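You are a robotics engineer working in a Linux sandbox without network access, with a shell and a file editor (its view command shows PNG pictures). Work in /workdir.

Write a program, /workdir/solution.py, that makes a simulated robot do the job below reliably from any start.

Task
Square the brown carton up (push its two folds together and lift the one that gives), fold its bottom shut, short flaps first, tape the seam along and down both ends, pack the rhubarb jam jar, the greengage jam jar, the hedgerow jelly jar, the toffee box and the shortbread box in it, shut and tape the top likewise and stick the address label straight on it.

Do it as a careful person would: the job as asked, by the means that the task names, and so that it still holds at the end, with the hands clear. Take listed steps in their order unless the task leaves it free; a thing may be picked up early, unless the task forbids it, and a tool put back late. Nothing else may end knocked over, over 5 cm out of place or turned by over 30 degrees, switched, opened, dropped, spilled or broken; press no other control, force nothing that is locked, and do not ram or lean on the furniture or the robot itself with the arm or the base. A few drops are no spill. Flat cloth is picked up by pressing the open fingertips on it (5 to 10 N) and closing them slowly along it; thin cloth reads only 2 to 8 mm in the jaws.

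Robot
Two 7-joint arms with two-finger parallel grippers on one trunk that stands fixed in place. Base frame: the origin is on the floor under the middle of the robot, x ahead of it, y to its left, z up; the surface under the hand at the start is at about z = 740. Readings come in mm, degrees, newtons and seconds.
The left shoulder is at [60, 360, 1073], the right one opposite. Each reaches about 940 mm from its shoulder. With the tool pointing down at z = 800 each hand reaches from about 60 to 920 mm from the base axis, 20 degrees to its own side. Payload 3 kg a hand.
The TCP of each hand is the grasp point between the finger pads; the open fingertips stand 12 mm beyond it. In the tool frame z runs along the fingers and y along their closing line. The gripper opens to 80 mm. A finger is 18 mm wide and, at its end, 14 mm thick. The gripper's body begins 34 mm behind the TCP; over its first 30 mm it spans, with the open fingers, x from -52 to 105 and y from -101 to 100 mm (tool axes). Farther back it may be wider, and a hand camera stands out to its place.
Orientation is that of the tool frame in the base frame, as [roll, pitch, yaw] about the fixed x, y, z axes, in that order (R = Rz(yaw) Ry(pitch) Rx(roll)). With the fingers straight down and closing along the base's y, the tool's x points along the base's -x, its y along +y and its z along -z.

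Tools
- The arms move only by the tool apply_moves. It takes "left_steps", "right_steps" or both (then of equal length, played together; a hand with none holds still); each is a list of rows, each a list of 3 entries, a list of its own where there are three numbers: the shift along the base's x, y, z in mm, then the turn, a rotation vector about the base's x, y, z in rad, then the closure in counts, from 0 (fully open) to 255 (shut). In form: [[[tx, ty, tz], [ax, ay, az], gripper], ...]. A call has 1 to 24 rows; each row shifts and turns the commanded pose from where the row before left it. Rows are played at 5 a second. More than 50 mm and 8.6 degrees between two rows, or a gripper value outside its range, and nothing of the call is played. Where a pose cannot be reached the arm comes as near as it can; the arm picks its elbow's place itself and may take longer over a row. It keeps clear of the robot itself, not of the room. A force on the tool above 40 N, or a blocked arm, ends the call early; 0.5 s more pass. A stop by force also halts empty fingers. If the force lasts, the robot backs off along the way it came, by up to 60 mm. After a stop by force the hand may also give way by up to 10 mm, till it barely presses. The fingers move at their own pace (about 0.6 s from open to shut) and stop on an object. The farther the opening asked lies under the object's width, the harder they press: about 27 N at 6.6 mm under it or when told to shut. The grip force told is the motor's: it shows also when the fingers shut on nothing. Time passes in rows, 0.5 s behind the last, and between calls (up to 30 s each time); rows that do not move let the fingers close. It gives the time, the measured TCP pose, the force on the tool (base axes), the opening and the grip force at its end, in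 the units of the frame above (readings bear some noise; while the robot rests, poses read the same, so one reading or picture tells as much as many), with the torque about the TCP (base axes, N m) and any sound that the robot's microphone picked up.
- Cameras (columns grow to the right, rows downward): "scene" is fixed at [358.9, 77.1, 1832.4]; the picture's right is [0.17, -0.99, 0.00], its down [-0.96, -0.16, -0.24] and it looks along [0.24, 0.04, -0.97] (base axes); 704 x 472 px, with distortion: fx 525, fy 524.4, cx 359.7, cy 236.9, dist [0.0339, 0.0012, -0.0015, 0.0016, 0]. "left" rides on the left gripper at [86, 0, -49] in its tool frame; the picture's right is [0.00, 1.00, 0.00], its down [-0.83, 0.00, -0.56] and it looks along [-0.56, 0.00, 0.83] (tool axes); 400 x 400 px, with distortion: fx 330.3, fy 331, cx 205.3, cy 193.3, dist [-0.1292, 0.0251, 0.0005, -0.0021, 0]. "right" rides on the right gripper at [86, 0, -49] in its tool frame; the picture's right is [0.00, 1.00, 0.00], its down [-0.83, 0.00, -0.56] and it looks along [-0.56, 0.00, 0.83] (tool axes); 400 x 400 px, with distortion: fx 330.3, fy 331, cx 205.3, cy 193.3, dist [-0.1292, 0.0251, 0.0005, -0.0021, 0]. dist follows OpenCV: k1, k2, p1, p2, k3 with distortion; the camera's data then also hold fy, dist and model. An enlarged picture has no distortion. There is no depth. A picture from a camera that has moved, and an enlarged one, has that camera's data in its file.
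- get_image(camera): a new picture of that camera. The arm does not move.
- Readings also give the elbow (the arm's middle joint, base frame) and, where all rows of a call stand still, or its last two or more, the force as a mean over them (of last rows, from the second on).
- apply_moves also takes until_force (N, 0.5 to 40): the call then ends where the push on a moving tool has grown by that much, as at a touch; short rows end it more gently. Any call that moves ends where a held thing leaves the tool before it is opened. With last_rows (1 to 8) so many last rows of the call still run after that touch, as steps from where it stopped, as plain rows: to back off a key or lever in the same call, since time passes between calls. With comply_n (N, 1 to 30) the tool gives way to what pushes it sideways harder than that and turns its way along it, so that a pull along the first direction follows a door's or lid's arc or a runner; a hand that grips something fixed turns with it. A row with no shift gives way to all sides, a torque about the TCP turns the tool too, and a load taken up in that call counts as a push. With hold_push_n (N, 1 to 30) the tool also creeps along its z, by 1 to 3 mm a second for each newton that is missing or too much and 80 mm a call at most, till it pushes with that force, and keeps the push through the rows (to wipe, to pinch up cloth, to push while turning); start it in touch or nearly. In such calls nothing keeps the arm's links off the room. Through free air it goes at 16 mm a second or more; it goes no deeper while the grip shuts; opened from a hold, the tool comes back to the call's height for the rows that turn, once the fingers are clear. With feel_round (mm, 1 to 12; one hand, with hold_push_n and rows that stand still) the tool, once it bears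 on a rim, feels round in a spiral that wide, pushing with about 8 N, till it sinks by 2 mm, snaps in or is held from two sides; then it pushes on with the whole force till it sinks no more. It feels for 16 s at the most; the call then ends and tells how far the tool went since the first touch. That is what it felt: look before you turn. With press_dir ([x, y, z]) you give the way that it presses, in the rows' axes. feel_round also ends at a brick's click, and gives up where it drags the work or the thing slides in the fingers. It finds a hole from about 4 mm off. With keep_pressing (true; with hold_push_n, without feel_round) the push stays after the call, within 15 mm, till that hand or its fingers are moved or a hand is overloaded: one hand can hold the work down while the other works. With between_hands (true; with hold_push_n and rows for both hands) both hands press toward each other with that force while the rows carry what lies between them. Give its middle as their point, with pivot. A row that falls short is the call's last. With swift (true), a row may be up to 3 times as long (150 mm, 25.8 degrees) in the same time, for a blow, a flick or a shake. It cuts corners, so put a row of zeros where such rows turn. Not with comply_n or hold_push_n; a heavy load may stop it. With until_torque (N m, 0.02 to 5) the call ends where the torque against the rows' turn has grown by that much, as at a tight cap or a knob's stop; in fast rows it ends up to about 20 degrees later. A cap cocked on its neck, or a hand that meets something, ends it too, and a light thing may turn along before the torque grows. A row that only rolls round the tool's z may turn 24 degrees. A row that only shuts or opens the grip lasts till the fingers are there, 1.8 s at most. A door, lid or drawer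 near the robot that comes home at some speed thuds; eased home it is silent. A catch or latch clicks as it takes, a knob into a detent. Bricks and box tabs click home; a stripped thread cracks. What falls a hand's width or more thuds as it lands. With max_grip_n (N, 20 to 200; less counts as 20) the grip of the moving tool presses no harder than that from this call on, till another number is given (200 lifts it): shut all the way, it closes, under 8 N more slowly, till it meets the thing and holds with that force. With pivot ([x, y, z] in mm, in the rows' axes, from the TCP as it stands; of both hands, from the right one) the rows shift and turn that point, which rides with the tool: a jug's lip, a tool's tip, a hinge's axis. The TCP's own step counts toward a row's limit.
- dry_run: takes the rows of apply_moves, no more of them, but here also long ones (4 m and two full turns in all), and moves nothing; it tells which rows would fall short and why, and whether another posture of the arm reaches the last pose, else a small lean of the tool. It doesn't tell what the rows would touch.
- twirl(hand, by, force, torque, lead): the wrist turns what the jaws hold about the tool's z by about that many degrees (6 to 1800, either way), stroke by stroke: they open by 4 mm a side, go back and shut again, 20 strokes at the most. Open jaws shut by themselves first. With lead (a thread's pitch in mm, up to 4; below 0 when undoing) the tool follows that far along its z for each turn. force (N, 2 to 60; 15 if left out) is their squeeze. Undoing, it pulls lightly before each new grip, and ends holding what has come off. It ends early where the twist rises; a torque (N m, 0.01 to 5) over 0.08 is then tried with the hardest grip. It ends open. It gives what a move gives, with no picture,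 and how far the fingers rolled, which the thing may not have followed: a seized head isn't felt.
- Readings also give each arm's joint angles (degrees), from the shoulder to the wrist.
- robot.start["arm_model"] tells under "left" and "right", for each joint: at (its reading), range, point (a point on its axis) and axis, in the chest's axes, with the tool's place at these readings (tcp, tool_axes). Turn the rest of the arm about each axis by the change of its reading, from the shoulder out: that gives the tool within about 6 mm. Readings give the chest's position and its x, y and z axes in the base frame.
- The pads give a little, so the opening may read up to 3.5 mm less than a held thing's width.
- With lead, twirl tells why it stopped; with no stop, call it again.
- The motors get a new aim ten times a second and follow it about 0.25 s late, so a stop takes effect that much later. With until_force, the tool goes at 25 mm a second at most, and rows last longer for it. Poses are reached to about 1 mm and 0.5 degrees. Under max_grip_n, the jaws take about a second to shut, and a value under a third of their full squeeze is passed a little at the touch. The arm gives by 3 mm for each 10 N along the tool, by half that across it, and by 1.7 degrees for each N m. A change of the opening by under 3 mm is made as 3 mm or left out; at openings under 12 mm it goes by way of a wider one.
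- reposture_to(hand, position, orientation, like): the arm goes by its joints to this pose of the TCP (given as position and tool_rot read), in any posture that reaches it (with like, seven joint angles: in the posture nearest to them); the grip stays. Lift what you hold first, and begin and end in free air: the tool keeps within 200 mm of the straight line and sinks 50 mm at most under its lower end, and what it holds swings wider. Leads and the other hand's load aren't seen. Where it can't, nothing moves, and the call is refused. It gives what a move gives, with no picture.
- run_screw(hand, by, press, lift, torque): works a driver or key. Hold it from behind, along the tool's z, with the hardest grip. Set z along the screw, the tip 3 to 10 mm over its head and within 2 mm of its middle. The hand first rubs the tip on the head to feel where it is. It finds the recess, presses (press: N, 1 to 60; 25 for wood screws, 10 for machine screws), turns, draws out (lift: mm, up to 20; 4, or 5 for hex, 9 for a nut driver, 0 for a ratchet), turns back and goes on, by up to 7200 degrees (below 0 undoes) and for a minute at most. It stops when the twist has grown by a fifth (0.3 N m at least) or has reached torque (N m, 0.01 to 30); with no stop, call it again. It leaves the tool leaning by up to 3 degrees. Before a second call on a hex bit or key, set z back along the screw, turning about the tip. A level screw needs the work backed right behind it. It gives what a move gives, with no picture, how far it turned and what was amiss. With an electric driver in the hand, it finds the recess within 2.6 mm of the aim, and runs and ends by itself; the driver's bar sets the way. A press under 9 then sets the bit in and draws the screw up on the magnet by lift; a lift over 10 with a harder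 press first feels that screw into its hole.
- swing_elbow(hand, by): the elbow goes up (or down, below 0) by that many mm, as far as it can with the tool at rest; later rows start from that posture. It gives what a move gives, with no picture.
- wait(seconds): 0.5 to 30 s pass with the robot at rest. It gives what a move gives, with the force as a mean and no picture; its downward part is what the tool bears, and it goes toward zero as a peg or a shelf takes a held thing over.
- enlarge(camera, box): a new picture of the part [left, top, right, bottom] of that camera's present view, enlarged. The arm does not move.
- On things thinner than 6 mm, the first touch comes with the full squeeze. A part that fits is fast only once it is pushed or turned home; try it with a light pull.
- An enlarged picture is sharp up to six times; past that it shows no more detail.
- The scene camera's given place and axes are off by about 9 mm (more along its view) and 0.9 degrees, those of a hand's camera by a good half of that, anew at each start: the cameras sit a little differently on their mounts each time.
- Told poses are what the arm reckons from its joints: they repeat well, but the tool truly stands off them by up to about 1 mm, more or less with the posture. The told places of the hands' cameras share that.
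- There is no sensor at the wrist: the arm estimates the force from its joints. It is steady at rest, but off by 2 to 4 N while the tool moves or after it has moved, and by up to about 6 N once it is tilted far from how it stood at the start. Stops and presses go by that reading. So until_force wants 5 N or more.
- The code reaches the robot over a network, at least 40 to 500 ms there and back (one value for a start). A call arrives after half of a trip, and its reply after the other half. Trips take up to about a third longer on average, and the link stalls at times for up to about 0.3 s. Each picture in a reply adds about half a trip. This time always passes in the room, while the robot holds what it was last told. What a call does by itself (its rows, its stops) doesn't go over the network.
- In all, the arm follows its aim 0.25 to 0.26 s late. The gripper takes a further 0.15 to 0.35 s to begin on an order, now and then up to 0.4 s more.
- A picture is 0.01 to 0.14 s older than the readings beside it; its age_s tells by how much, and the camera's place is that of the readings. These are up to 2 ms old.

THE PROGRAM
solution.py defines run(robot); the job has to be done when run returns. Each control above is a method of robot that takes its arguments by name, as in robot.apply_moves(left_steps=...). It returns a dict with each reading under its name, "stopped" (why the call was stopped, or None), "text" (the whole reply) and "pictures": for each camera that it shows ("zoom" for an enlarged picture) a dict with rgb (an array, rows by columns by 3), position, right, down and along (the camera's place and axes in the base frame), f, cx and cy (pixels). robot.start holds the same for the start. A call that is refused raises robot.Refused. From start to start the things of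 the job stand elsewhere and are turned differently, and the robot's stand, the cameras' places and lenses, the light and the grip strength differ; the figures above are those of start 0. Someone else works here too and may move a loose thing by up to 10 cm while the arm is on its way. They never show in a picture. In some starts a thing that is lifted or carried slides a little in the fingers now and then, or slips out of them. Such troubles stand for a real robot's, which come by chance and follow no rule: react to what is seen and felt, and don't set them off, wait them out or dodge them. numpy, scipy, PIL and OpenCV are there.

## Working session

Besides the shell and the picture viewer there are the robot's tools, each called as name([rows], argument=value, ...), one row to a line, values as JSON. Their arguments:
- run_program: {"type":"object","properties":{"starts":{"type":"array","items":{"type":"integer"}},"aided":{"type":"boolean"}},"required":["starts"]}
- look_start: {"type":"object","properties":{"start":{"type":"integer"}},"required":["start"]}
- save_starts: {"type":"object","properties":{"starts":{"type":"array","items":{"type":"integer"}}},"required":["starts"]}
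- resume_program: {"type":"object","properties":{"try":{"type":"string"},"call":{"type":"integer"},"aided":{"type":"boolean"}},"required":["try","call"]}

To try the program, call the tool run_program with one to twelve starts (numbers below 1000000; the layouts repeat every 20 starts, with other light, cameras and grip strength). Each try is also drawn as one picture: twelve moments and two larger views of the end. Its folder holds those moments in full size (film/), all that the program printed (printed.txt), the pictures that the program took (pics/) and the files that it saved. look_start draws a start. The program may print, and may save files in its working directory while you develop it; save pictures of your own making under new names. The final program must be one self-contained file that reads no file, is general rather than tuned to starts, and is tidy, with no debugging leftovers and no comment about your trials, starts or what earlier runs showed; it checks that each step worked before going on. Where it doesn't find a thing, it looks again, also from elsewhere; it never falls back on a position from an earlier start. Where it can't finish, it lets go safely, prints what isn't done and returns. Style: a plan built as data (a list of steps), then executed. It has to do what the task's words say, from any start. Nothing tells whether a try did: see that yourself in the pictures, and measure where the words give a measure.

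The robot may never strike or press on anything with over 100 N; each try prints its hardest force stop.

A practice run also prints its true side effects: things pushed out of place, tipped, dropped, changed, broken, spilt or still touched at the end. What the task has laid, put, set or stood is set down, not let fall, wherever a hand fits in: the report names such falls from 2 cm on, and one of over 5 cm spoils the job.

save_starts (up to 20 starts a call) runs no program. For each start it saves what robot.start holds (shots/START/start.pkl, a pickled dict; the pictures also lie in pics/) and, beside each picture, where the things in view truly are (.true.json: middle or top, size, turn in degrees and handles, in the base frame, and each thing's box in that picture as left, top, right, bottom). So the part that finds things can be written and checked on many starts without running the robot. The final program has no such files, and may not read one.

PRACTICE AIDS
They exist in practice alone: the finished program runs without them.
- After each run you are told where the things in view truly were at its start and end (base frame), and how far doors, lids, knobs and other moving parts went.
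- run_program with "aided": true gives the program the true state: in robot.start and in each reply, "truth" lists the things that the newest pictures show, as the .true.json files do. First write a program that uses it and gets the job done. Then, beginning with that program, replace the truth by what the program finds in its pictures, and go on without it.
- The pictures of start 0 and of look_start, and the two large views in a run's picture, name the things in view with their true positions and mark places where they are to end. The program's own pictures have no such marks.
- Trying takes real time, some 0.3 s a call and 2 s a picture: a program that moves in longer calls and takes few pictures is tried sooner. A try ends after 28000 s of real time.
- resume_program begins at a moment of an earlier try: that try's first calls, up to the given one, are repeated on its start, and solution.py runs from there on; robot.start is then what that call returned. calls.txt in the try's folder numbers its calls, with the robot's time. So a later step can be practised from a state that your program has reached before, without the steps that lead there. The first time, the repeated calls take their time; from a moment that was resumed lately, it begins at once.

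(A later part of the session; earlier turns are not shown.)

View /workdir/runs/075_start68/film.png

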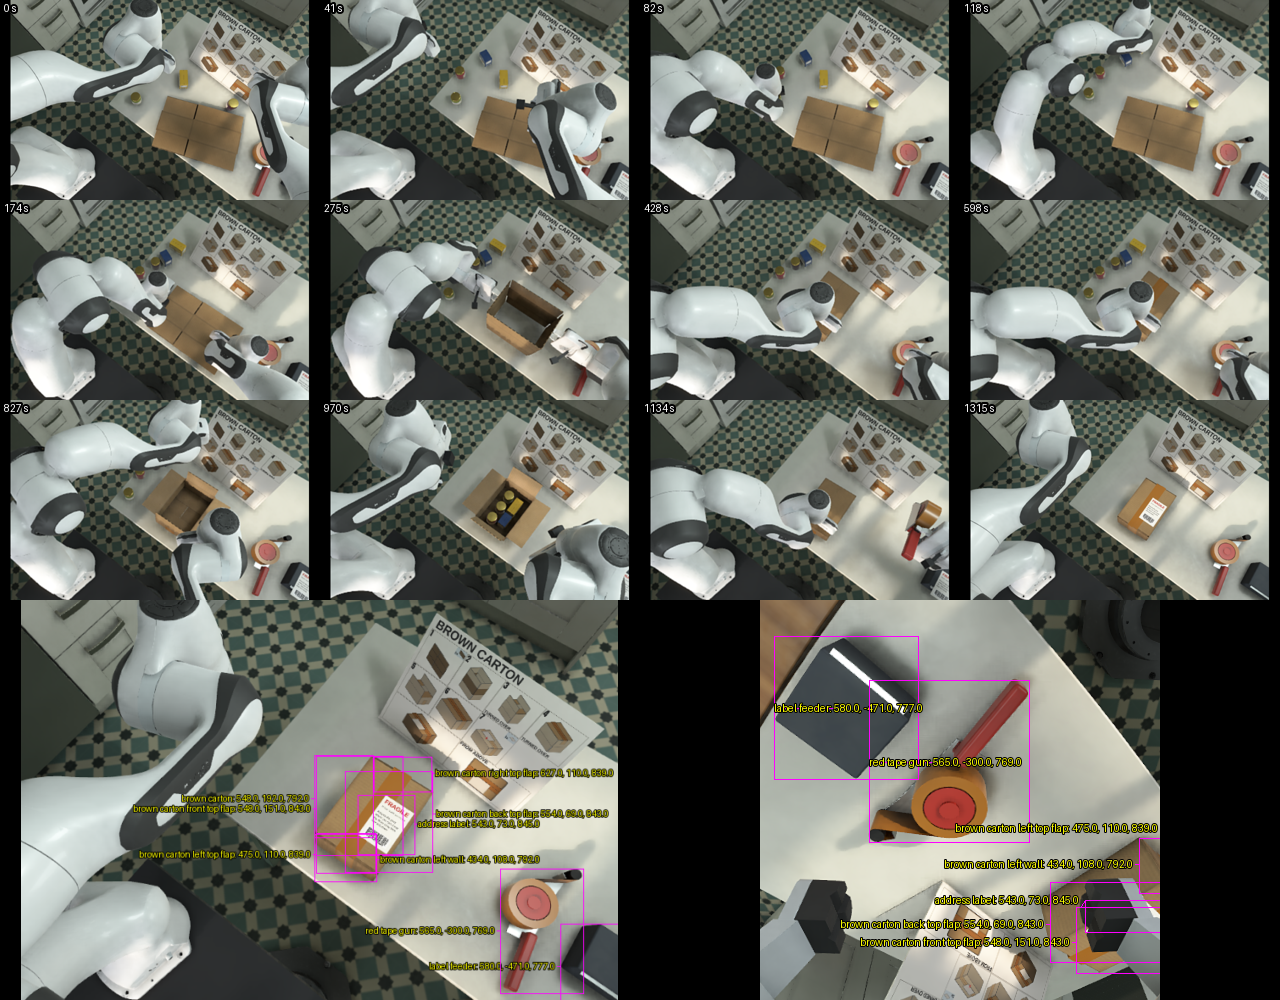

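```bash
cd /workdir; cat src/10_head.py src/20_things.py src/40_arms.py
```

```text
"""Make up a flat carton, pack five goods in it, tape it shut and label it.

All things are found with the two hand cameras, which are first calibrated on the
outline of the flat carton. Lengths are in mm, angles in degrees, forces in N.
Heights count from the table top, and a *place* is (x, y, yaw) on the table.
"""
import contextlib
import itertools
from collections import namedtuple

import cv2
import numpy as np
from scipy.optimize import least_squares
from scipy.spatial import cKDTree
from scipy.spatial.transform import Rotation
from scipy.stats import theilslopes

# ------------------------------------------------------------------ geometry

X, Y, Z = np.eye(3)
TABLE = 740.0 * Z                           # the table top over the floor
HANDS = ("left", "right")
SIDE = {"left": 1, "right": -1}


class Trouble(Exception):
    """A step did not work."""


def unit(v):
    return np.asarray(v, float) / np.linalg.norm(v)


def turn(axis, degrees):
    return Rotation.from_rotvec(unit(axis) * np.radians(degrees)).as_matrix()


def sin(degrees):
    return np.sin(np.radians(degrees))


def cos(degrees):
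    return np.cos(np.radians(degrees))


def wrap(angle, period=360):
    return (angle + period / 2) % period - period / 2


def frame(z, x=None, y=None):
    """Tool axes from the fingers' direction and a hint for one other axis."""
    z = unit(z)
    y = unit(np.cross(z, x)) if y is None else unit(y - z * np.dot(y, z))
    return np.column_stack([np.cross(y, z), y, z])


def down(yaw=0.0):
    """Fingers straight down; at yaw 0 they close along y and the camera faces outward."""
    return turn(Z, yaw) @ frame(-Z, x=-X)


def world(place, points):
    """Points given in the frame of a place, in the base frame."""
    return np.asarray(points, float) @ turn(Z, place[2]).T + [place[0], place[1], 0]


def beside(place, left):
    """The place that lies this far to the left of a place."""
    return np.array([*world(place, left * Y)[:2], place[2]])


def local(place, points):
    return (np.asarray(points, float) - [place[0], place[1], 0]) @ turn(Z, place[2])


def lattice(*axes):
    """All combinations of the given coordinates, one per row."""
    grids = np.meshgrid(*axes, indexing="ij")
    return np.column_stack([g.ravel() for g in grids]).astype(float)


def span(low, high, step):
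    return np.linspace(low, high, int(round(abs(high - low) / step)) + 1)


def ring(radius, heights, centre=(0, 0), count=24):
    angles, z = lattice(np.arange(count) * 360 / count, heights).T
    return np.column_stack([centre[0] + radius * cos(angles), centre[1] + radius * sin(angles), z])


def border(half_x, half_y, height, step=15):
    """Points round a level rectangle."""
    return np.vstack([lattice(span(-half_x, half_x, step), [-half_y, half_y], [height]),
                      lattice([-half_x, half_x], span(-half_y, half_y, step), [height])])


# ------------------------------------------------------------------ the things

# The carton: half sizes to the middle of the walls and to their outsides.
CARD, FLAP, WALL = 3.5, 80.0, 101.0
HALF_L, HALF_W = 117.0, 81.7
OUTER_L, OUTER_W = 118.5, 83.5
TUBE = 131.0                                # half length of the open tube
BOTTOM_UP, UPRIGHT = 182.0, 103.0           # height of the long flaps' hinges in either stance
SHORT_DROP = 4.0                            # the short flaps' hinges lie this much lower
FEEDER = 75.0                               # height of the label's feeder

# colour: what it looks like; solids: convex parts as corner lists, for any extra parameters;
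# rim: outline edges count from this height up; on, off: points that show the colour or not;
# yaws: the turns worth trying; extras: what the extra parameters are expected to be.
Shape = namedtuple("Shape", "colour solids rim on off yaws extras", defaults=[()])


def flat_carton():
    """The flat carton round its middle; the long wall of the lower layer is on the left."""
    solids = [lattice([-TUBE, TUBE], [-31.5, 191.5], [0, 3.5]),
              lattice([-TUBE, TUBE], [-191, 31.5], [9, 12.5]),
              lattice([-127.5, 127.5], [38.5, 191.5], [6.5, 10]),
              lattice([-127.5, 127.5], [-191, -38.5], [2.5, 6]),
              lattice([-50, 50], [-195, 195], [3, 10])]
    on = np.vstack([border(120, 185, 10, 30), border(60, 100, 10, 60)])
    return Shape("card", lambda: solids, 0, on, border(142, 206, 10, 30), span(-90, 85, 5))


def lying_tube(expected):
    """The opened carton round the middle of its lower wall; the parameter is the angle of the short walls."""
    def upper_wall(angle):
        return np.array([0, -2 * HALF_W * cos(angle), 2 * HALF_W * sin(angle) + CARD / 2])

    def solids(angle):
        top = upper_wall(angle)
        edges = [lattice([-127, 127], [side * 115.5, side * OUTER_L], [0]) for side in (1, -1)]
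        wall = lattice([-TUBE, TUBE], [-112.5, 112.5], [-CARD / 2, CARD / 2])
        return [wall + CARD / 2 * Z, wall + top] + [np.vstack([edge + 6 * Z, edge + top - 4 * Z]) for edge in edges]

    top = upper_wall(expected)
    on = np.vstack([border(120, 104, 0, 30) + top, border(120, 104, 3, 30)])
    return Shape("card", solids, 0, on, border(160, 145 - top[1] / 2, 0, 30) + top * [0, 0.5, 1], span(-30, 30, 5), [expected])


def standing_carton(hinge, angles):
    """The carton with its upper flaps (far, near, left, right) folded inward by these angles."""
    def solids(*flaps):
        parts = [lattice([-OUTER_L, OUTER_L], [-OUTER_W, OUTER_W], [3, hinge - 2])]
        hinges = [(X, HALF_L, 77.5, hinge - SHORT_DROP), (-X, HALF_L, 77.5, hinge - SHORT_DROP),
                  (Y, HALF_W, 112.5, hinge), (-Y, HALF_W, 112.5, hinge)]
        for (out, half, width, height), angle in zip(hinges, flaps):
            axes = np.array([Z * cos(angle) - out * sin(angle), np.cross(Z, out), out * cos(angle) + Z * sin(angle)])
            parts.append(lattice([0, FLAP], [-width, width], [-CARD / 2, CARD / 2]) @ axes + out * half + Z * height)
        return parts
    on = np.vstack([border(110, 75, 8, 30), border(110, 75, hinge - 5, 30)]
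                   + [0.85 * part + 0.15 * part.mean(0) for part in solids(*angles)[1:]])
    return Shape("card", solids, 0, on, border(220, 190, hinge, 40), span(-30, 30, 5), angles)


def jar():
    on = np.vstack([ring(19, [62], count=12), ring(9, [62], count=4)])
    return Shape("gold", lambda: [ring(22.7, [52, 62])], 61, on, ring(32, [62], count=16), [0])


def packet(colour, half, height):
    solid = lattice([-half, half], [-20, 20], [0, height])
    on = lattice(span(5 - half, half - 5, 10), [-14, -6, 6, 14], [height])
    return Shape(colour, lambda: [solid], height - 1, on, border(half + 7, 27, height), span(-90, 80, 10))


def tape_gun():
    """The gun on its side: x runs along the handle to the nose, the roll lies toward +y."""
    solids = [lattice([-152, -21], [-26.5, -5.5], [12, 46]), ring(38, [54, 55], (38.5, 11))]
    on = np.vstack([lattice(span(-145, -30, 8), [-16], [46]), ring(28, [55], (38.5, 11), 16)])
    off = np.vstack([lattice(span(-145, -30, 16), [-40, 8], [46]), ring(47, [55], (38.5, 11), 16)])
    return Shape("red", lambda: solids, 0, on, off, span(-180, 174, 6))


def address_label(height):
    solid = lattice([-57, 57], [-38, 38], [height])
    return Shape("white", lambda: [solid], 0, border(53, 34, height, 8), border(62, 43, height, 8), span(-24, 24, 3))


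def label_feeder():
    """The feeder, known by the dark top that shows round the label; the origin is the label's middle."""
    on = np.vstack([lattice(span(-20, 75, 12), [-50, 50], [FEEDER]), lattice([66, 78], span(-48, 48, 12), [FEEDER])])
    off = np.vstack([lattice(span(-50, 50, 12), [-33, 0, 33], [FEEDER]), lattice([98], span(-60, 60, 15), [FEEDER])])
    return Shape("dark", None, 0, on, off, span(-30, 30, 6))


def leaflet():
    """The leaning leaflet, known by its drawings; the origin is the middle of its front edge."""
    def sheet(points):
        return np.array([[up * cos(63), across, up * sin(63)] for across, up in points])
    drawings = [(y + dy, 48 + up) for y in (102, -103) for dy, up in ((-28, 0), (28, 0), (0, 24))]
    drawings += [(y + dy, 140) for y in (150, 50, -50) for dy in (-18, 18)]
    drawings += [(y, 228) for y in (150, 50, -50, -150)]
    paper = [(y, 45) for y in (-190, -170, -35, 0, 35, 170, 190)] + [(y, 140) for y in (-180, -150, -120)]
    paper += [(y, up) for y in (-100, 0, 100) for up in (0, 98, 185)]
    return Shape("ink", None, 0, sheet(drawings), sheet(paper), span(-24, 24, 3))


# tint: the colour of a jar's jam; half: half length; width: what the fingers span; slot: its place in
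# the carton; offset: how far off its middle a box is taken, so that the finger goes between two jars.
Good = namedtuple("Good", "name shape tint height half width slot offset")
GOODS = [Good("rhubarb jam jar", jar(), (0.36, -0.04), 62, 25, 50, (-66, 24), 0),
         Good("greengage jam jar", jar(), (-0.05, 0.30), 62, 25, 50, (66, 24), 0),
         Good("hedgerow jelly jar", jar(), (0.06, -0.03), 62, 25, 50, (0, 24), 0),
         Good("toffee box", packet("blue", 30, 60), None, 60, 30, 40, (-40, -28), 7),
         Good("shortbread box", packet("yellow", 40, 55), None, 55, 40, 40, (40, -28), 7)]


# ------------------------------------------------------------------ the arms

Pose = namedtuple("Pose", "p R opening")
SHUT, OPEN = 0, 80
CAMERA, CAMERA_SLOPE = np.array([86.0, 0, -49]), 34.1


class Slipped(Trouble):
    """The held thing has left the fingers."""


class Touched(Trouble):
    """A guarded move has met something."""


def at(place, pose):
    """A pose given in the frame of a place, in the base frame."""
    return Pose(world(place, pose.p), turn(Z, place[2]) @ pose.R, pose.opening)


def moved(pose, shift):
    return pose._replace(p=pose.p + shift)


def backed(pose, distance):
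    return moved(pose, -distance * pose.R[:, 2])


def raised(pose, height):
    return moved(pose, Z * max(height - pose.p[2], 0))


def opened(pose, opening):
    return pose._replace(opening=opening)


def camera_pose(target, azimuth, slope, distance):
    """The hand camera looks at the target toward the azimuth, by the slope off straight down."""
    along = turn(Z, azimuth) @ [sin(slope), 0, -cos(slope)]
    R = turn(Z, azimuth) @ turn(Y, CAMERA_SLOPE - slope) @ down()
    return Pose(target - distance * along - R @ CAMERA, R, OPEN)


def aside(hand):
    """A pose high over the hand's own side of the table."""
    return Pose(np.array([450.0, SIDE[hand] * 400, 370]), down(-45 * SIDE[hand]), OPEN)


def heading(hand, pose):
    """The yaw of a hand that points roughly down, counted within the range of its wrist."""
    middle = -45 * SIDE[hand]
    return middle + wrap(np.degrees(np.arctan2(-pose.R[1, 0], -pose.R[0, 0])) - middle)


def reachable(hand, pose, spare=3):
    """Whether the arm reaches a pose that points roughly down, with this much to spare."""
    x, y, z = backed(pose, 210).p + TABLE - [60, 360 * SIDE[hand], 1073]
    roll = SIDE[hand] * (heading(hand, pose) - np.degrees(np.arctan2(y, x)))
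    return abs(np.hypot(np.hypot(x, y) - 88, z) - 450) < 253 - spare and abs(roll + 45) < 148 - spare


def clearance(pose, points, load=None):
    """The room between the points and a hand that comes in along its fingers, with its load (radius, depth)."""
    x, y, z = ((points - pose.p) @ pose.R).T
    half = pose.opening / 2
    parts = [(-9, 9, half + 17, 12), (-10, 10, half + 22, 4), (-13, 13, half + 27, -9),
             (-28, 28, 101, -34), (-52, 110, 18, -44), (-70, 70, 70, -110)]
    if load:
        parts.append((-load[0], load[0], load[0], load[1]))
    return min(np.max([low - x, x - high, np.abs(y) - wide, z - front], axis=0).min()
               for low, high, wide, front in parts)


class Arms:
    """Moves the hands through lists of poses and keeps track of what each was last told."""

    def __init__(self, robot):
        self.robot, self.reading, self.sounds = robot, dict(robot.start), []
        self.aim = {hand: self.measured(hand) for hand in HANDS}
        self.gains, self.mount_error = {}, {hand: np.zeros(6) for hand in HANDS}

    def measured(self, hand):
        R = Rotation.from_euler("xyz", self.reading[hand + "_tool_rot"], True).as_matrix()
        return Pose(self.reading[hand + "_position"] - TABLE, R, self.reading[hand + "_grip_width"])

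    def force(self, hand):
        return np.array(self.reading[hand + "_ft_force"])

    def call(self, control, **arguments):
        try:
            reply = getattr(self.robot, control)(**arguments)
        except self.robot.Refused as refusal:
            raise Trouble(f"{control} was refused: {refusal}")
        self.reading.update(reply)
        self.sounds += [line for line in reply["text"].splitlines() if line.startswith("heard")]
        return reply

    def settle(self, hands):
        """Take the measured poses as the commanded ones, as the robot does after a stop."""
        for hand in hands:
            self.aim[hand] = opened(self.measured(hand), self.aim[hand].opening)

    def move(self, place=(0, 0, 0), left=(), right=(), step=40, sweep=7, rest=0, **options):
        """Play both paths, given in the frame of the place, together: step and sweep are per row."""
        paths = {hand: [at(place, pose) for pose in path] for hand, path in zip(HANDS, (left, right)) if path}
        tracks = {hand: [self.aim[hand]] for hand in paths}
        for index in range(max(map(len, paths.values()))):
            legs = {hand: (tracks[hand][-1], path[min(index, len(path) - 1)]) for hand, path in paths.items()}
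            turns = {hand: Rotation.from_matrix(b.R @ a.R.T).as_rotvec() for hand, (a, b) in legs.items()}
            count = int(np.ceil(max(max(np.linalg.norm(b.p - a.p) / step, 1e-3,
                                        np.degrees(np.linalg.norm(turns[hand])) / sweep)
                                    for hand, (a, b) in legs.items())))
            for hand, (a, b) in legs.items():
                tracks[hand] += [Pose(a.p + (b.p - a.p) * k, Rotation.from_rotvec(turns[hand] * k).as_matrix() @ a.R,
                                      b.opening) for k in np.arange(1, count + 1) / count]
        tracks = {hand: track + track[-1:] * rest for hand, track in tracks.items()}
        for first in range(0, max(map(len, tracks.values())) - 1, 24):
            self.play({hand: track[first:first + 25] for hand, track in tracks.items()}, options)

    def play(self, tracks, options):
        rows = {hand + "_steps": [[(b.p - a.p).tolist(), Rotation.from_matrix(b.R @ a.R.T).as_rotvec().tolist(),
                                   int(np.clip(round(255 * (1 - b.opening / OPEN)), 0, 255))]
                                  for a, b in zip(track, track[1:])] for hand, track in tracks.items()}
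        reply = self.call("apply_moves", **rows, **options)
        self.aim.update({hand: track[-1] for hand, track in tracks.items()})
        if reply["stopped"]:
            self.settle(HANDS)
            reason = reply["stopped"].split(";")[0]
            raise (Slipped if "left the tool" in reason else Touched if "as was asked" in reason else Trouble)(reason)
        if "out of reach" in reply["text"]:
            self.settle(tracks)
            raise Trouble("a hand fell short of its aim")

    def drive(self, hand, path, place=(0, 0, 0), **options):
        self.move(place, **{hand: path}, **options)

    def both(self, place, pose_of, values, **options):
        """Move both hands through pose_of(side, value) for each of the values."""
        self.move(place, *([pose_of(SIDE[hand], value) for value in values] for hand in HANDS), **options)

    def grip(self, hand, opening, **options):
        self.drive(hand, [opened(self.aim[hand], opening)], **options)
        return self.measured(hand).opening

    def set_down(self, hand, pose):
        """Lower a held thing to the pose, or till it meets the table if it has slid in the fingers."""
        with contextlib.suppress(Touched):
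            self.drive(hand, [opened(pose, SHUT)], until_force=10)

    def route(self, hand, goal, height):
        """A way up to the height, across, turning the way that the wrist can, and down to the goal."""
        a, b = raised(self.aim[hand], height), raised(goal, height)
        half_turn = (heading(hand, b) - heading(hand, a)) / 2
        tilt = Rotation.from_matrix(b.R @ (turn(Z, 2 * half_turn) @ a.R).T).as_rotvec()
        R = turn(Z, -half_turn) @ Rotation.from_rotvec(tilt / 2).as_matrix() @ turn(Z, 2 * half_turn) @ a.R
        return [a, Pose((a.p + b.p) / 2, R, b.opening), b, goal]

    def travel(self, height, place=(0, 0, 0), **goals):
        self.move(**{hand: self.route(hand, at(place, goal), height) for hand, goal in goals.items()})

    def reposture(self, hand, pose, like=None):
        """Go to a pose in free air with the joints like these, or else with the elbow in its ordinary place."""
        self.call("reposture_to", hand=hand, position=(pose.p + TABLE).tolist(),
                  orientation=Rotation.from_matrix(pose.R).as_euler("xyz", True).tolist(),
                  like=like or [0, 0, 0, 130, 0, 50, float(SIDE[hand] * heading(hand, pose))])
        self.settle([hand])

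    def wait(self, seconds):
        self.call("wait", seconds=seconds)

    def look(self, hand):
        picture = self.call("get_image", camera=hand)["pictures"][hand]
        if hand not in self.gains:
            self.gains[hand] = white_balance(picture["rgb"])
        tool = self.measured(hand)
        return View(hand, picture, tool, tool.opening, self.gains[hand], self.mount_error)
```

```bash
cd /workdir; cat src/50_find.py src/55_goods.py
```

```text
# ------------------------------------------------------------------ finding the things

# A thing in a hand: the pose in which it was taken, and the place that is kept for it.
Held = namedtuple("Held", "hand pose place")


class Job:
    """What is known about the table and the things on it."""

    def __init__(self, robot):
        self.arms = Arms(robot)
        self.views = []                     # the latest pictures of the whole table or of the carton
        self.front = self.left_edge = None
        self.carton = self.gun = self.label = self.leaflet = None
        self.goods = {}                     # name: place, for the goods that are still on the table
        self.squaring_spot = self.taping_spot = None
        self.packing = False                # whether the carton stands open with its flaps spread
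        self.gun_home = None
        self.anchor = None                  # the pose in which the left hand keeps the flaps shut
        self.held = None


def require(condition, complaint):
    if not condition:
        raise Trouble(complaint)


def apart(a, b):
    return np.linalg.norm(np.asarray(a)[..., :2] - np.asarray(b)[..., :2], axis=-1)


def table_spots(job, right, left, step):
    """Spots on the table, between these distances from its left edge."""
    return lattice(span(job.front + 10, job.front + 560, step), span(job.left_edge - right, job.left_edge - left, step))


def overlook(job, spread):
    """Four pictures from high over the table, with the cameras this far to either side."""
    views = []
    for slope, x, z in ((13, 360, 660), (30, 440, 590)):
        job.arms.travel(300, **{hand: camera_pose([x, SIDE[hand] * spread, z], 0, slope, 0) for hand in HANDS})
        views += [job.arms.look(hand) for hand in HANDS]
    return views


def survey(job, attempt):
    """Find the table's edges and, roughly, the flat carton."""
    job.views += overlook(job, (250, 320, 200)[attempt])
    edges = table_edges(job.views)
    require(edges, "the table is not in sight")
    job.front, job.left_edge = edges
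    job.carton, score = search(job.views, flat_carton(), table_spots(job, 750, 200, 12))
    require(score > 0.6, "the flat carton is not in sight")


def calibrate(job, attempt):
    """Find how the hand cameras sit on their mounts, from several views of the flat carton."""
    arms, views = job.arms, []
    wide = {hand: Pose(np.array([450.0, SIDE[hand] * 450, 410]), down(), OPEN) for hand in HANDS}
    for hand in HANDS:
        arms.reposture(hand, wide[hand])
    for hand in HANDS:
        for azimuth, slope in ((0, 19), (-90, 22), (70, 9)):
            pose = camera_pose(world(job.carton, 5 * Z), SIDE[hand] * (azimuth - 20 * attempt), slope, 380 / cos(slope))
            arms.travel(330, **{hand: pose})
            views.append(arms.look(hand))
        arms.travel(330, **{hand: wide[hand]})
    guess = search(views, flat_carton(), around(job.carton, 120, 10))[0]
    values, quality = fit(views + job.views, flat_carton(), guess, [30, 30, 10], (16, 10, 5, 2.5, 2.5), calibrate=True)
    job.carton = values[:3]
    require(quality[:len(views)].min() > 0.5, "the carton's outline does not match in all views")
    arms.mount_error.update(zip(HANDS, values[3:].reshape(2, 6)))


def find_things(job, attempt):
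    """Find the other things in the survey's pictures and choose where to work on the carton."""
    if attempt:
        job.views += overlook(job, (250, 330, 190)[attempt])

    def find(name, shape, spots):
        place, score = search(job.views, shape, spots)
        require(score > 0.5, f"the {name} is not in sight")
        return place

    job.gun = find("tape gun", tape_gun(), table_spots(job, 950, 550, 10))
    guess = find("label", label_feeder(), table_spots(job, 975, 800, 8))
    job.label = fit(job.views, address_label(FEEDER), guess, [15, 15, 6])[0]
    job.leaflet = find("leaflet", leaflet(), table_spots(job, 750, 200, 8) + [200, 0])
    spots = table_spots(job, 700, 10, 7)
    for good in GOODS[::-1]:
        job.goods[good.name] = find(good.name, good.shape, spots)
        spots = spots[apart(spots, job.goods[good.name]) > 48]
    y = job.gun[1] + 424
    job.squaring_spot = np.array([np.clip(job.front + 165, 500, 600), y - 80, 0])
    job.taping_spot = np.array([max(np.clip(job.leaflet[0] - 245, 500, 540), job.front + 114),
                                max(min(y + 25, 110), job.gun[1] + 300), 0])


def vantages(hand, target, slope, distance):
    """Reachable camera poses from three sides of the target, the handiest first."""
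    poses = [camera_pose(target, SIDE[hand] * azimuth, slope, distance) for azimuth in (-30, -120, 45, -75, -170, 5)]
    return [pose for pose in poses if reachable(hand, pose)][:3]


def pinpoint(job, hand, name, shape, last, free=lambda spots: spots):
    """Find a loose thing near its last place: first from where the hand is, then from higher up."""
    views = []
    for pose in [None] + vantages(hand, world(last, 40 * Z), 25, 430):
        if pose:
            job.arms.travel(280, **{hand: pose})
        views.append(job.arms.look(hand))
        near = np.add(last[2], [yaw for yaw in shape.yaws if abs(yaw) < 15])
        for spots, yaws in ((around(last, 24, 3), near), (around(last, 220 if pose else 120, 6), shape.yaws)):
            guess, score = search(views[-1:], shape, free(spots), yaws)
            if score > 0.45:
                place, quality = fit(views[-1:], shape, guess, [10, 10, 8 if len(shape.yaws) > 1 else 0.01])
                if quality[0] > 0.45:
                    return place, views[-1]
    raise Trouble(f"the {name} is not to be found")


def locate_carton(job, *shapes, hands=HANDS, proper=lambda: True, complaint="the carton is not as it should be"):
    """Find the carton in one of these shapes near its last place, from more sides till it looks proper.

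    Returns the extra parameters of the shape that matches best.
    """
    arms, job.views = job.arms, []
    target = world(job.carton, Z * np.vstack(shapes[0].solids(*shapes[0].extras))[:, 2].max() / 2)

    def fits(shape):
        found = search(job.views, shape, around(job.carton, 112, 8), job.carton[2] + shape.yaws)[0]
        spread = [15, 15, 6] + [12] * len(shape.extras)
        return [fit(job.views, shape, [*guess, *shape.extras], spread, (16, 10, 5, 2.5)) for guess in (job.carton, found)]

    arms.move(**{hand: [raised(arms.aim[hand], 2 * target[2] + 110)] for hand in hands})
    for azimuth in (65, 105, 35):
        for hand in hands:
            arms.reposture(hand, camera_pose(target, -SIDE[hand] * azimuth, 44, 480))
            arms.grip(hand, OPEN)
            job.views.append(arms.look(hand))
        if len(job.views) > 1:
            values, quality = max(itertools.chain(*map(fits, shapes)), key=lambda result: result[1].mean())
            if quality.mean() > 0.25 + 0.12 * len(hands):
                job.carton = values[:3]
                if proper():
                    return values[3:]
    raise Trouble(complaint)


# ------------------------------------------------------------------ the goods

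GRIP_DEPTH = 7                              # how far under its top a good is taken
FLOOR = 7                                   # the carton's floor over the table
SPREAD_FLAPS = (-28, -28, -84, -84)

# Styles of grasp: the hand's tilt and, on a box, its skew to the sides and the end toward which it is taken.
STRAIGHT = [(0, 0, 0)]
TILTED = lattice((0, 15, -15, 25, -25), [0], [0])
AWKWARD = lattice((0, 15, -15, 25, -25, 35, -35), (0, 15, -15, 30, -30), (0, 1, -1))


def rim(good):
    return ring(good.half, [good.height]) if good.tint else border(good.half, good.width / 2, good.height, 8)


def on_table(job, but=None):
    return [good for good in GOODS if good.name in job.goods and good is not but]


def later(good):
    """The goods that are packed after this one."""
    return GOODS[GOODS.index(good) + 1:]


def obstacles(job, goods, packing=False, margin=15):
    """Points round the leaflet, on those of the goods that are on the table and, for packing, on the open carton."""
    half = 210 + margin
    up, across = lattice(span(0, 300, 15), span(-half, half, 15)).T
    points = [world(job.leaflet, np.column_stack([up * cos(63) - margin, across, up * sin(63)])),
              world(job.leaflet, lattice(span(130, 200, 15), [-half, half], span(0, 270, 15)))]
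    points += [world(job.goods[good.name], rim(good)) for good in goods if good.name in job.goods]
    if packing or job.packing:
        points.append(world(job.carton if job.packing else job.taping_spot,
                            np.vstack([border(120, 165, 112), border(158, 82, 175), border(120, 85, 50)])))
    return np.vstack(points)


def holding(good, place, yaw, tilt=0, skew=0, end=0):
    """The pose of the hand round a good at a place."""
    off_middle = end * (good.half - 12) if end else good.offset
    return Pose(world(place, Z * (good.height - GRIP_DEPTH)) + off_middle * down(yaw)[:, 0],
                down(yaw + skew) @ turn(Y, tilt), good.width + 18 + 0.7 * abs(skew))


def grasps(good, place, points, styles=TILTED, room=3):
    """All reachable grasps of a good at a place that keep this room to the points."""
    yaws = span(-180, 75, 15) if good.tint else place[2] + np.array([0, 180])
    poses = [holding(good, place, yaw, *style) for yaw in yaws for style in styles if not (good.tint and any(style[1:]))]
    return [pose for pose in poses if reachable("left", pose, room) and reachable("left", backed(pose, 105), room)
            and clearance(pose, points) > room]


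def choose_grasp(job, good, liked=-45):
    """A grasp that is as straight as may be, roomy and near the liked yaw, or None; at a pinch, close to the leaflet."""
    for styles, margin in ((TILTED, 15), (TILTED, 5), (TILTED, -5), (AWKWARD, 5), (AWKWARD, -5), (AWKWARD, -20)):
        points = obstacles(job, on_table(job, good), margin=margin)
        poses = grasps(good, job.goods[good.name], points, styles)
        if poses:
            return max(poses, key=lambda grasp: min(clearance(grasp, points), 12) - 400 * grasp.R[2, 2] - grasp.opening
                       - abs(heading("left", grasp) - liked) / 200)
    return None


def carry(job, goal, points, load=None):
    """Take the left hand to the goal at the lowest height that leaves room all the way."""
    for height in span(80 if load else 140, 380, 15):
        way = job.arms.route("left", goal, height)[:3]
        poses = [Pose(a.p + (b.p - a.p) * k, (a if k < 0.5 else b).R, OPEN)
                 for a, b in zip(way, way[1:]) for k in span(0, 1, 1 / 16)]
        if min(clearance(pose, points, load) for pose in poses) > 14:
            break
    job.arms.travel(height, left=goal)


def inspect(job, good, liked=-45):
    """Hover over a good till it is seen under the hand; returns the grasp and the picture."""
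    taken = np.array([place[:2] for name, place in job.goods.items() if name != good.name]).reshape(-1, 1, 2)
    for _ in range(4):
        last, grasp = job.goods[good.name], choose_grasp(job, good, liked)
        require(grasp, f"there is no room to take the {good.name}")
        carry(job, backed(grasp, 105), obstacles(job, GOODS))
        place, view = pinpoint(job, "left", good.name, good.shape, last,
                               lambda spots: spots[(apart(spots, taken) > 38).all(0)])
        job.goods[good.name] = place
        if apart(place, last) < 15 and abs(wrap(place[2] - last[2], 180)) < 15:
            return choose_grasp(job, good, heading("left", grasp)) or grasp, view
    raise Trouble(f"the {good.name} does not stay in its place")


def jam_tint(view, place):
    """The colour of a jar's side just under its lid, as log(red / green) and log(green / blue)."""
    toward = view.origin[:2] - place[:2]
    angles, z = lattice(np.degrees(np.arctan2(toward[1], toward[0])) + span(-40, 40, 10), [40, 44, 48]).T
    pixels = view.project(world([*place[:2], 0], np.column_stack([25 * cos(angles), 25 * sin(angles), z])))
    logs = np.log(pick(view.image, pixels) + 4)
    return np.median(logs[:, :2] - logs[:, 1:], axis=0)


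def name_goods(job, attempt):
    """Look at each good from close by and tell the jars apart by their jam."""
    job.arms.reposture("right", aside("right"))
    views = {good.name: inspect(job, good)[1] for good in GOODS}
    jars = [good for good in GOODS if good.tint]
    seen = [(job.goods[good.name], jam_tint(views[good.name], job.goods[good.name])) for good in jars]
    best = min(itertools.permutations(seen),
               key=lambda order: sum(np.sum((tint - good.tint) ** 2) for good, (_, tint) in zip(jars, order)))
    job.goods.update({good.name: place for good, (place, _) in zip(jars, best)})


def take(job, good, grasp):
    """Close the left hand on a good."""
    arms = job.arms
    carry(job, backed(grasp, 45), obstacles(job, GOODS))
    try:
        arms.drive("left", [grasp], until_force=12)
        require(good.width - 8 < arms.grip("left", SHUT) < grasp.opening - 12, f"the {good.name} is not between the fingers")
    except Trouble:
        arms.drive("left", [opened(arms.aim["left"], grasp.opening), backed(grasp, 105)], step=15)
        raise
    job.held = Held("left", grasp, job.goods[good.name])


def bring(job, good, goal):
    """Carry the held good to the goal."""
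    load = np.hypot(good.half + apart(job.held.pose.p, job.held.place), good.width / 2), good.height - GRIP_DEPTH
    carry(job, goal, obstacles(job, on_table(job, good)), load)
    if job.arms.measured("left").opening < good.width - 8:
        raise Slipped(f"the {good.name} has slipped out")


def in_the_way(job, points, margin=0):
    """Whether any of the points (last axis but one) lies where the carton or a hand is yet to pass low."""
    zones = [(job.taping_spot, 190, 150), (job.taping_spot, 125, 215)]
    if not job.packing:
        zones += [(job.squaring_spot, 165, 215), (job.squaring_spot, 112, 318), (job.squaring_spot, 30, 355)]
        zones += [(job.carton + (job.squaring_spot - job.carton) * k, TUBE + 10, 205) for k in span(0, 1, 0.2)]
    busy = False
    for place, half, left in zones:
        seen = local(place, points)
        busy |= (np.abs(seen[..., 0]) < half + margin) & (seen[..., 1] < left + margin)
    return busy.any(-1)


def handy(job, good):
    """Whether a good can be taken straight from above when its turn comes."""
    return bool(grasps(good, job.goods[good.name], obstacles(job, later(good), packing=True), STRAIGHT))


def must_move(job, good):
    return not handy(job, good) or not job.packing and in_the_way(job, world(job.goods[good.name], rim(good)))


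def parking_place(job, good, grasp):
    """The nearest free place that leaves every good a grasp for its turn, and the pose to set this one down."""
    here, others = job.goods[good.name], on_table(job, good)
    staying = [other for other in others if not must_move(job, other)]
    needs = [grasps(other, job.goods[other.name], obstacles(job, staying))
             or grasps(other, job.goods[other.name], obstacles(job, staying, margin=-5), AWKWARD)
             for other in others if other not in staying]
    needs += [grasps(other, job.goods[other.name],
                     obstacles(job, [one for one in later(other) if one is not good], packing=True), STRAIGHT)
              for other in staying if good in later(other)]
    now, then = obstacles(job, others), obstacles(job, later(good), packing=True)
    spots = lattice(span(job.front + 20, 880, 6), span(job.left_edge - 620, job.left_edge - 20, 6), [0])
    neighbours, places = cKDTree(now[:, :2]), []
    for yaw in [here[2]] if good.tint else [here[2], 0, 90]:
        rims = spots[:, None] + world((0, 0, yaw), rim(good))
        free = ((rims[..., 0] > job.front).all(1) & (rims[..., 1] < job.left_edge).all(1)
                & ~in_the_way(job, rims, 5) & (neighbours.query(rims[..., :2])[0].min(1) > 14))
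        places += [spot + [0, 0, yaw] for spot in spots[free]]
    for place in sorted(places, key=lambda place: apart(place, here)):
        if (all(any(clearance(pose, world(place, rim(good))) > 8 for pose in need) for need in needs if need)
                and grasps(good, place, then, STRAIGHT, 8)):
            for twist in (0, 45, -45, 90, -90, 135, -135, 180) if good.tint else place[2] - here[2] + span(0, 180, 180):
                goal = at((*place[:2], twist), moved(grasp, -here * [1, 1, 0]))
                if reachable("left", goal) and reachable("left", raised(goal, 150)) and clearance(goal, now) > 6:
                    return place, opened(goal, SHUT)
    raise Trouble(f"there is no free place for the {good.name}")


def set_aside(job, good):
    """Move a good to a parking place."""
    arms = job.arms
    grasp = inspect(job, good)[0]
    place, goal = parking_place(job, good, grasp)
    take(job, good, grasp)
    bring(job, good, moved(goal, 20 * Z))
    arms.set_down("left", moved(goal, Z / 2))
    job.goods[good.name], job.held = place, None
    arms.grip("left", grasp.opening)
    arms.drive("left", [backed(arms.aim["left"], 60)], step=20)
    inspect(job, good, heading("left", goal))


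def make_room(job, attempt, goods=GOODS):
    """Set goods aside till none of these stands where the carton and the hands will go, or is hard to take."""
    for _ in range(3 * len(GOODS)):
        waiting = np.array([job.goods[good.name] for good in goods if must_move(job, good)])
        if not len(waiting):
            return
        distance = {good.name: apart(waiting, job.goods[good.name]).min() for good in on_table(job)}
        free = [good for good in on_table(job) if distance[good.name] < 160 and choose_grasp(job, good)]
        require(free, "there is no room to take the goods")
        set_aside(job, min(free, key=lambda good: (distance[good.name], -job.goods[good.name][1])))
    raise Trouble("the goods do not stay out of the way")


def slot_place(job, good):
    return np.array([*world(job.carton, [*good.slot, 0])[:2], job.carton[2]])


def pack(job, attempt, good):
    """Set a good down in its slot, with the hand's camera toward the middle of the carton."""
    arms = job.arms
    yaw = job.carton[2] - (180 if good.slot[0] < 0 else 0)
    make_room(job, attempt, [good])
    grasp = inspect(job, good, yaw)[0]
    require(handy(job, good), f"the {good.name} stands where it is hard to take")
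    take(job, good, grasp)
    goal = opened(holding(good, slot_place(job, good), yaw), SHUT)
    bring(job, good, raised(goal, 200))
    with contextlib.suppress(Slipped):
        arms.drive("left", [raised(goal, 135)], step=20)
        arms.drive("left", [raised(goal, 72)], until_force=15)
    del job.goods[good.name]
    job.held = None
    arms.grip("left", good.width + 5)
    arms.drive("left", [raised(arms.aim["left"], 245)], step=20)
    arms.grip("left", OPEN)
    view = arms.look("left")
    shape = good.shape._replace(on=good.shape.on + FLOOR * Z, off=good.shape.off + FLOOR * Z)
    require(search([view], shape, around(slot_place(job, good), 15, 3), [job.carton[2]])[1] > 0.3,
            f"the {good.name} is not in its slot")
```

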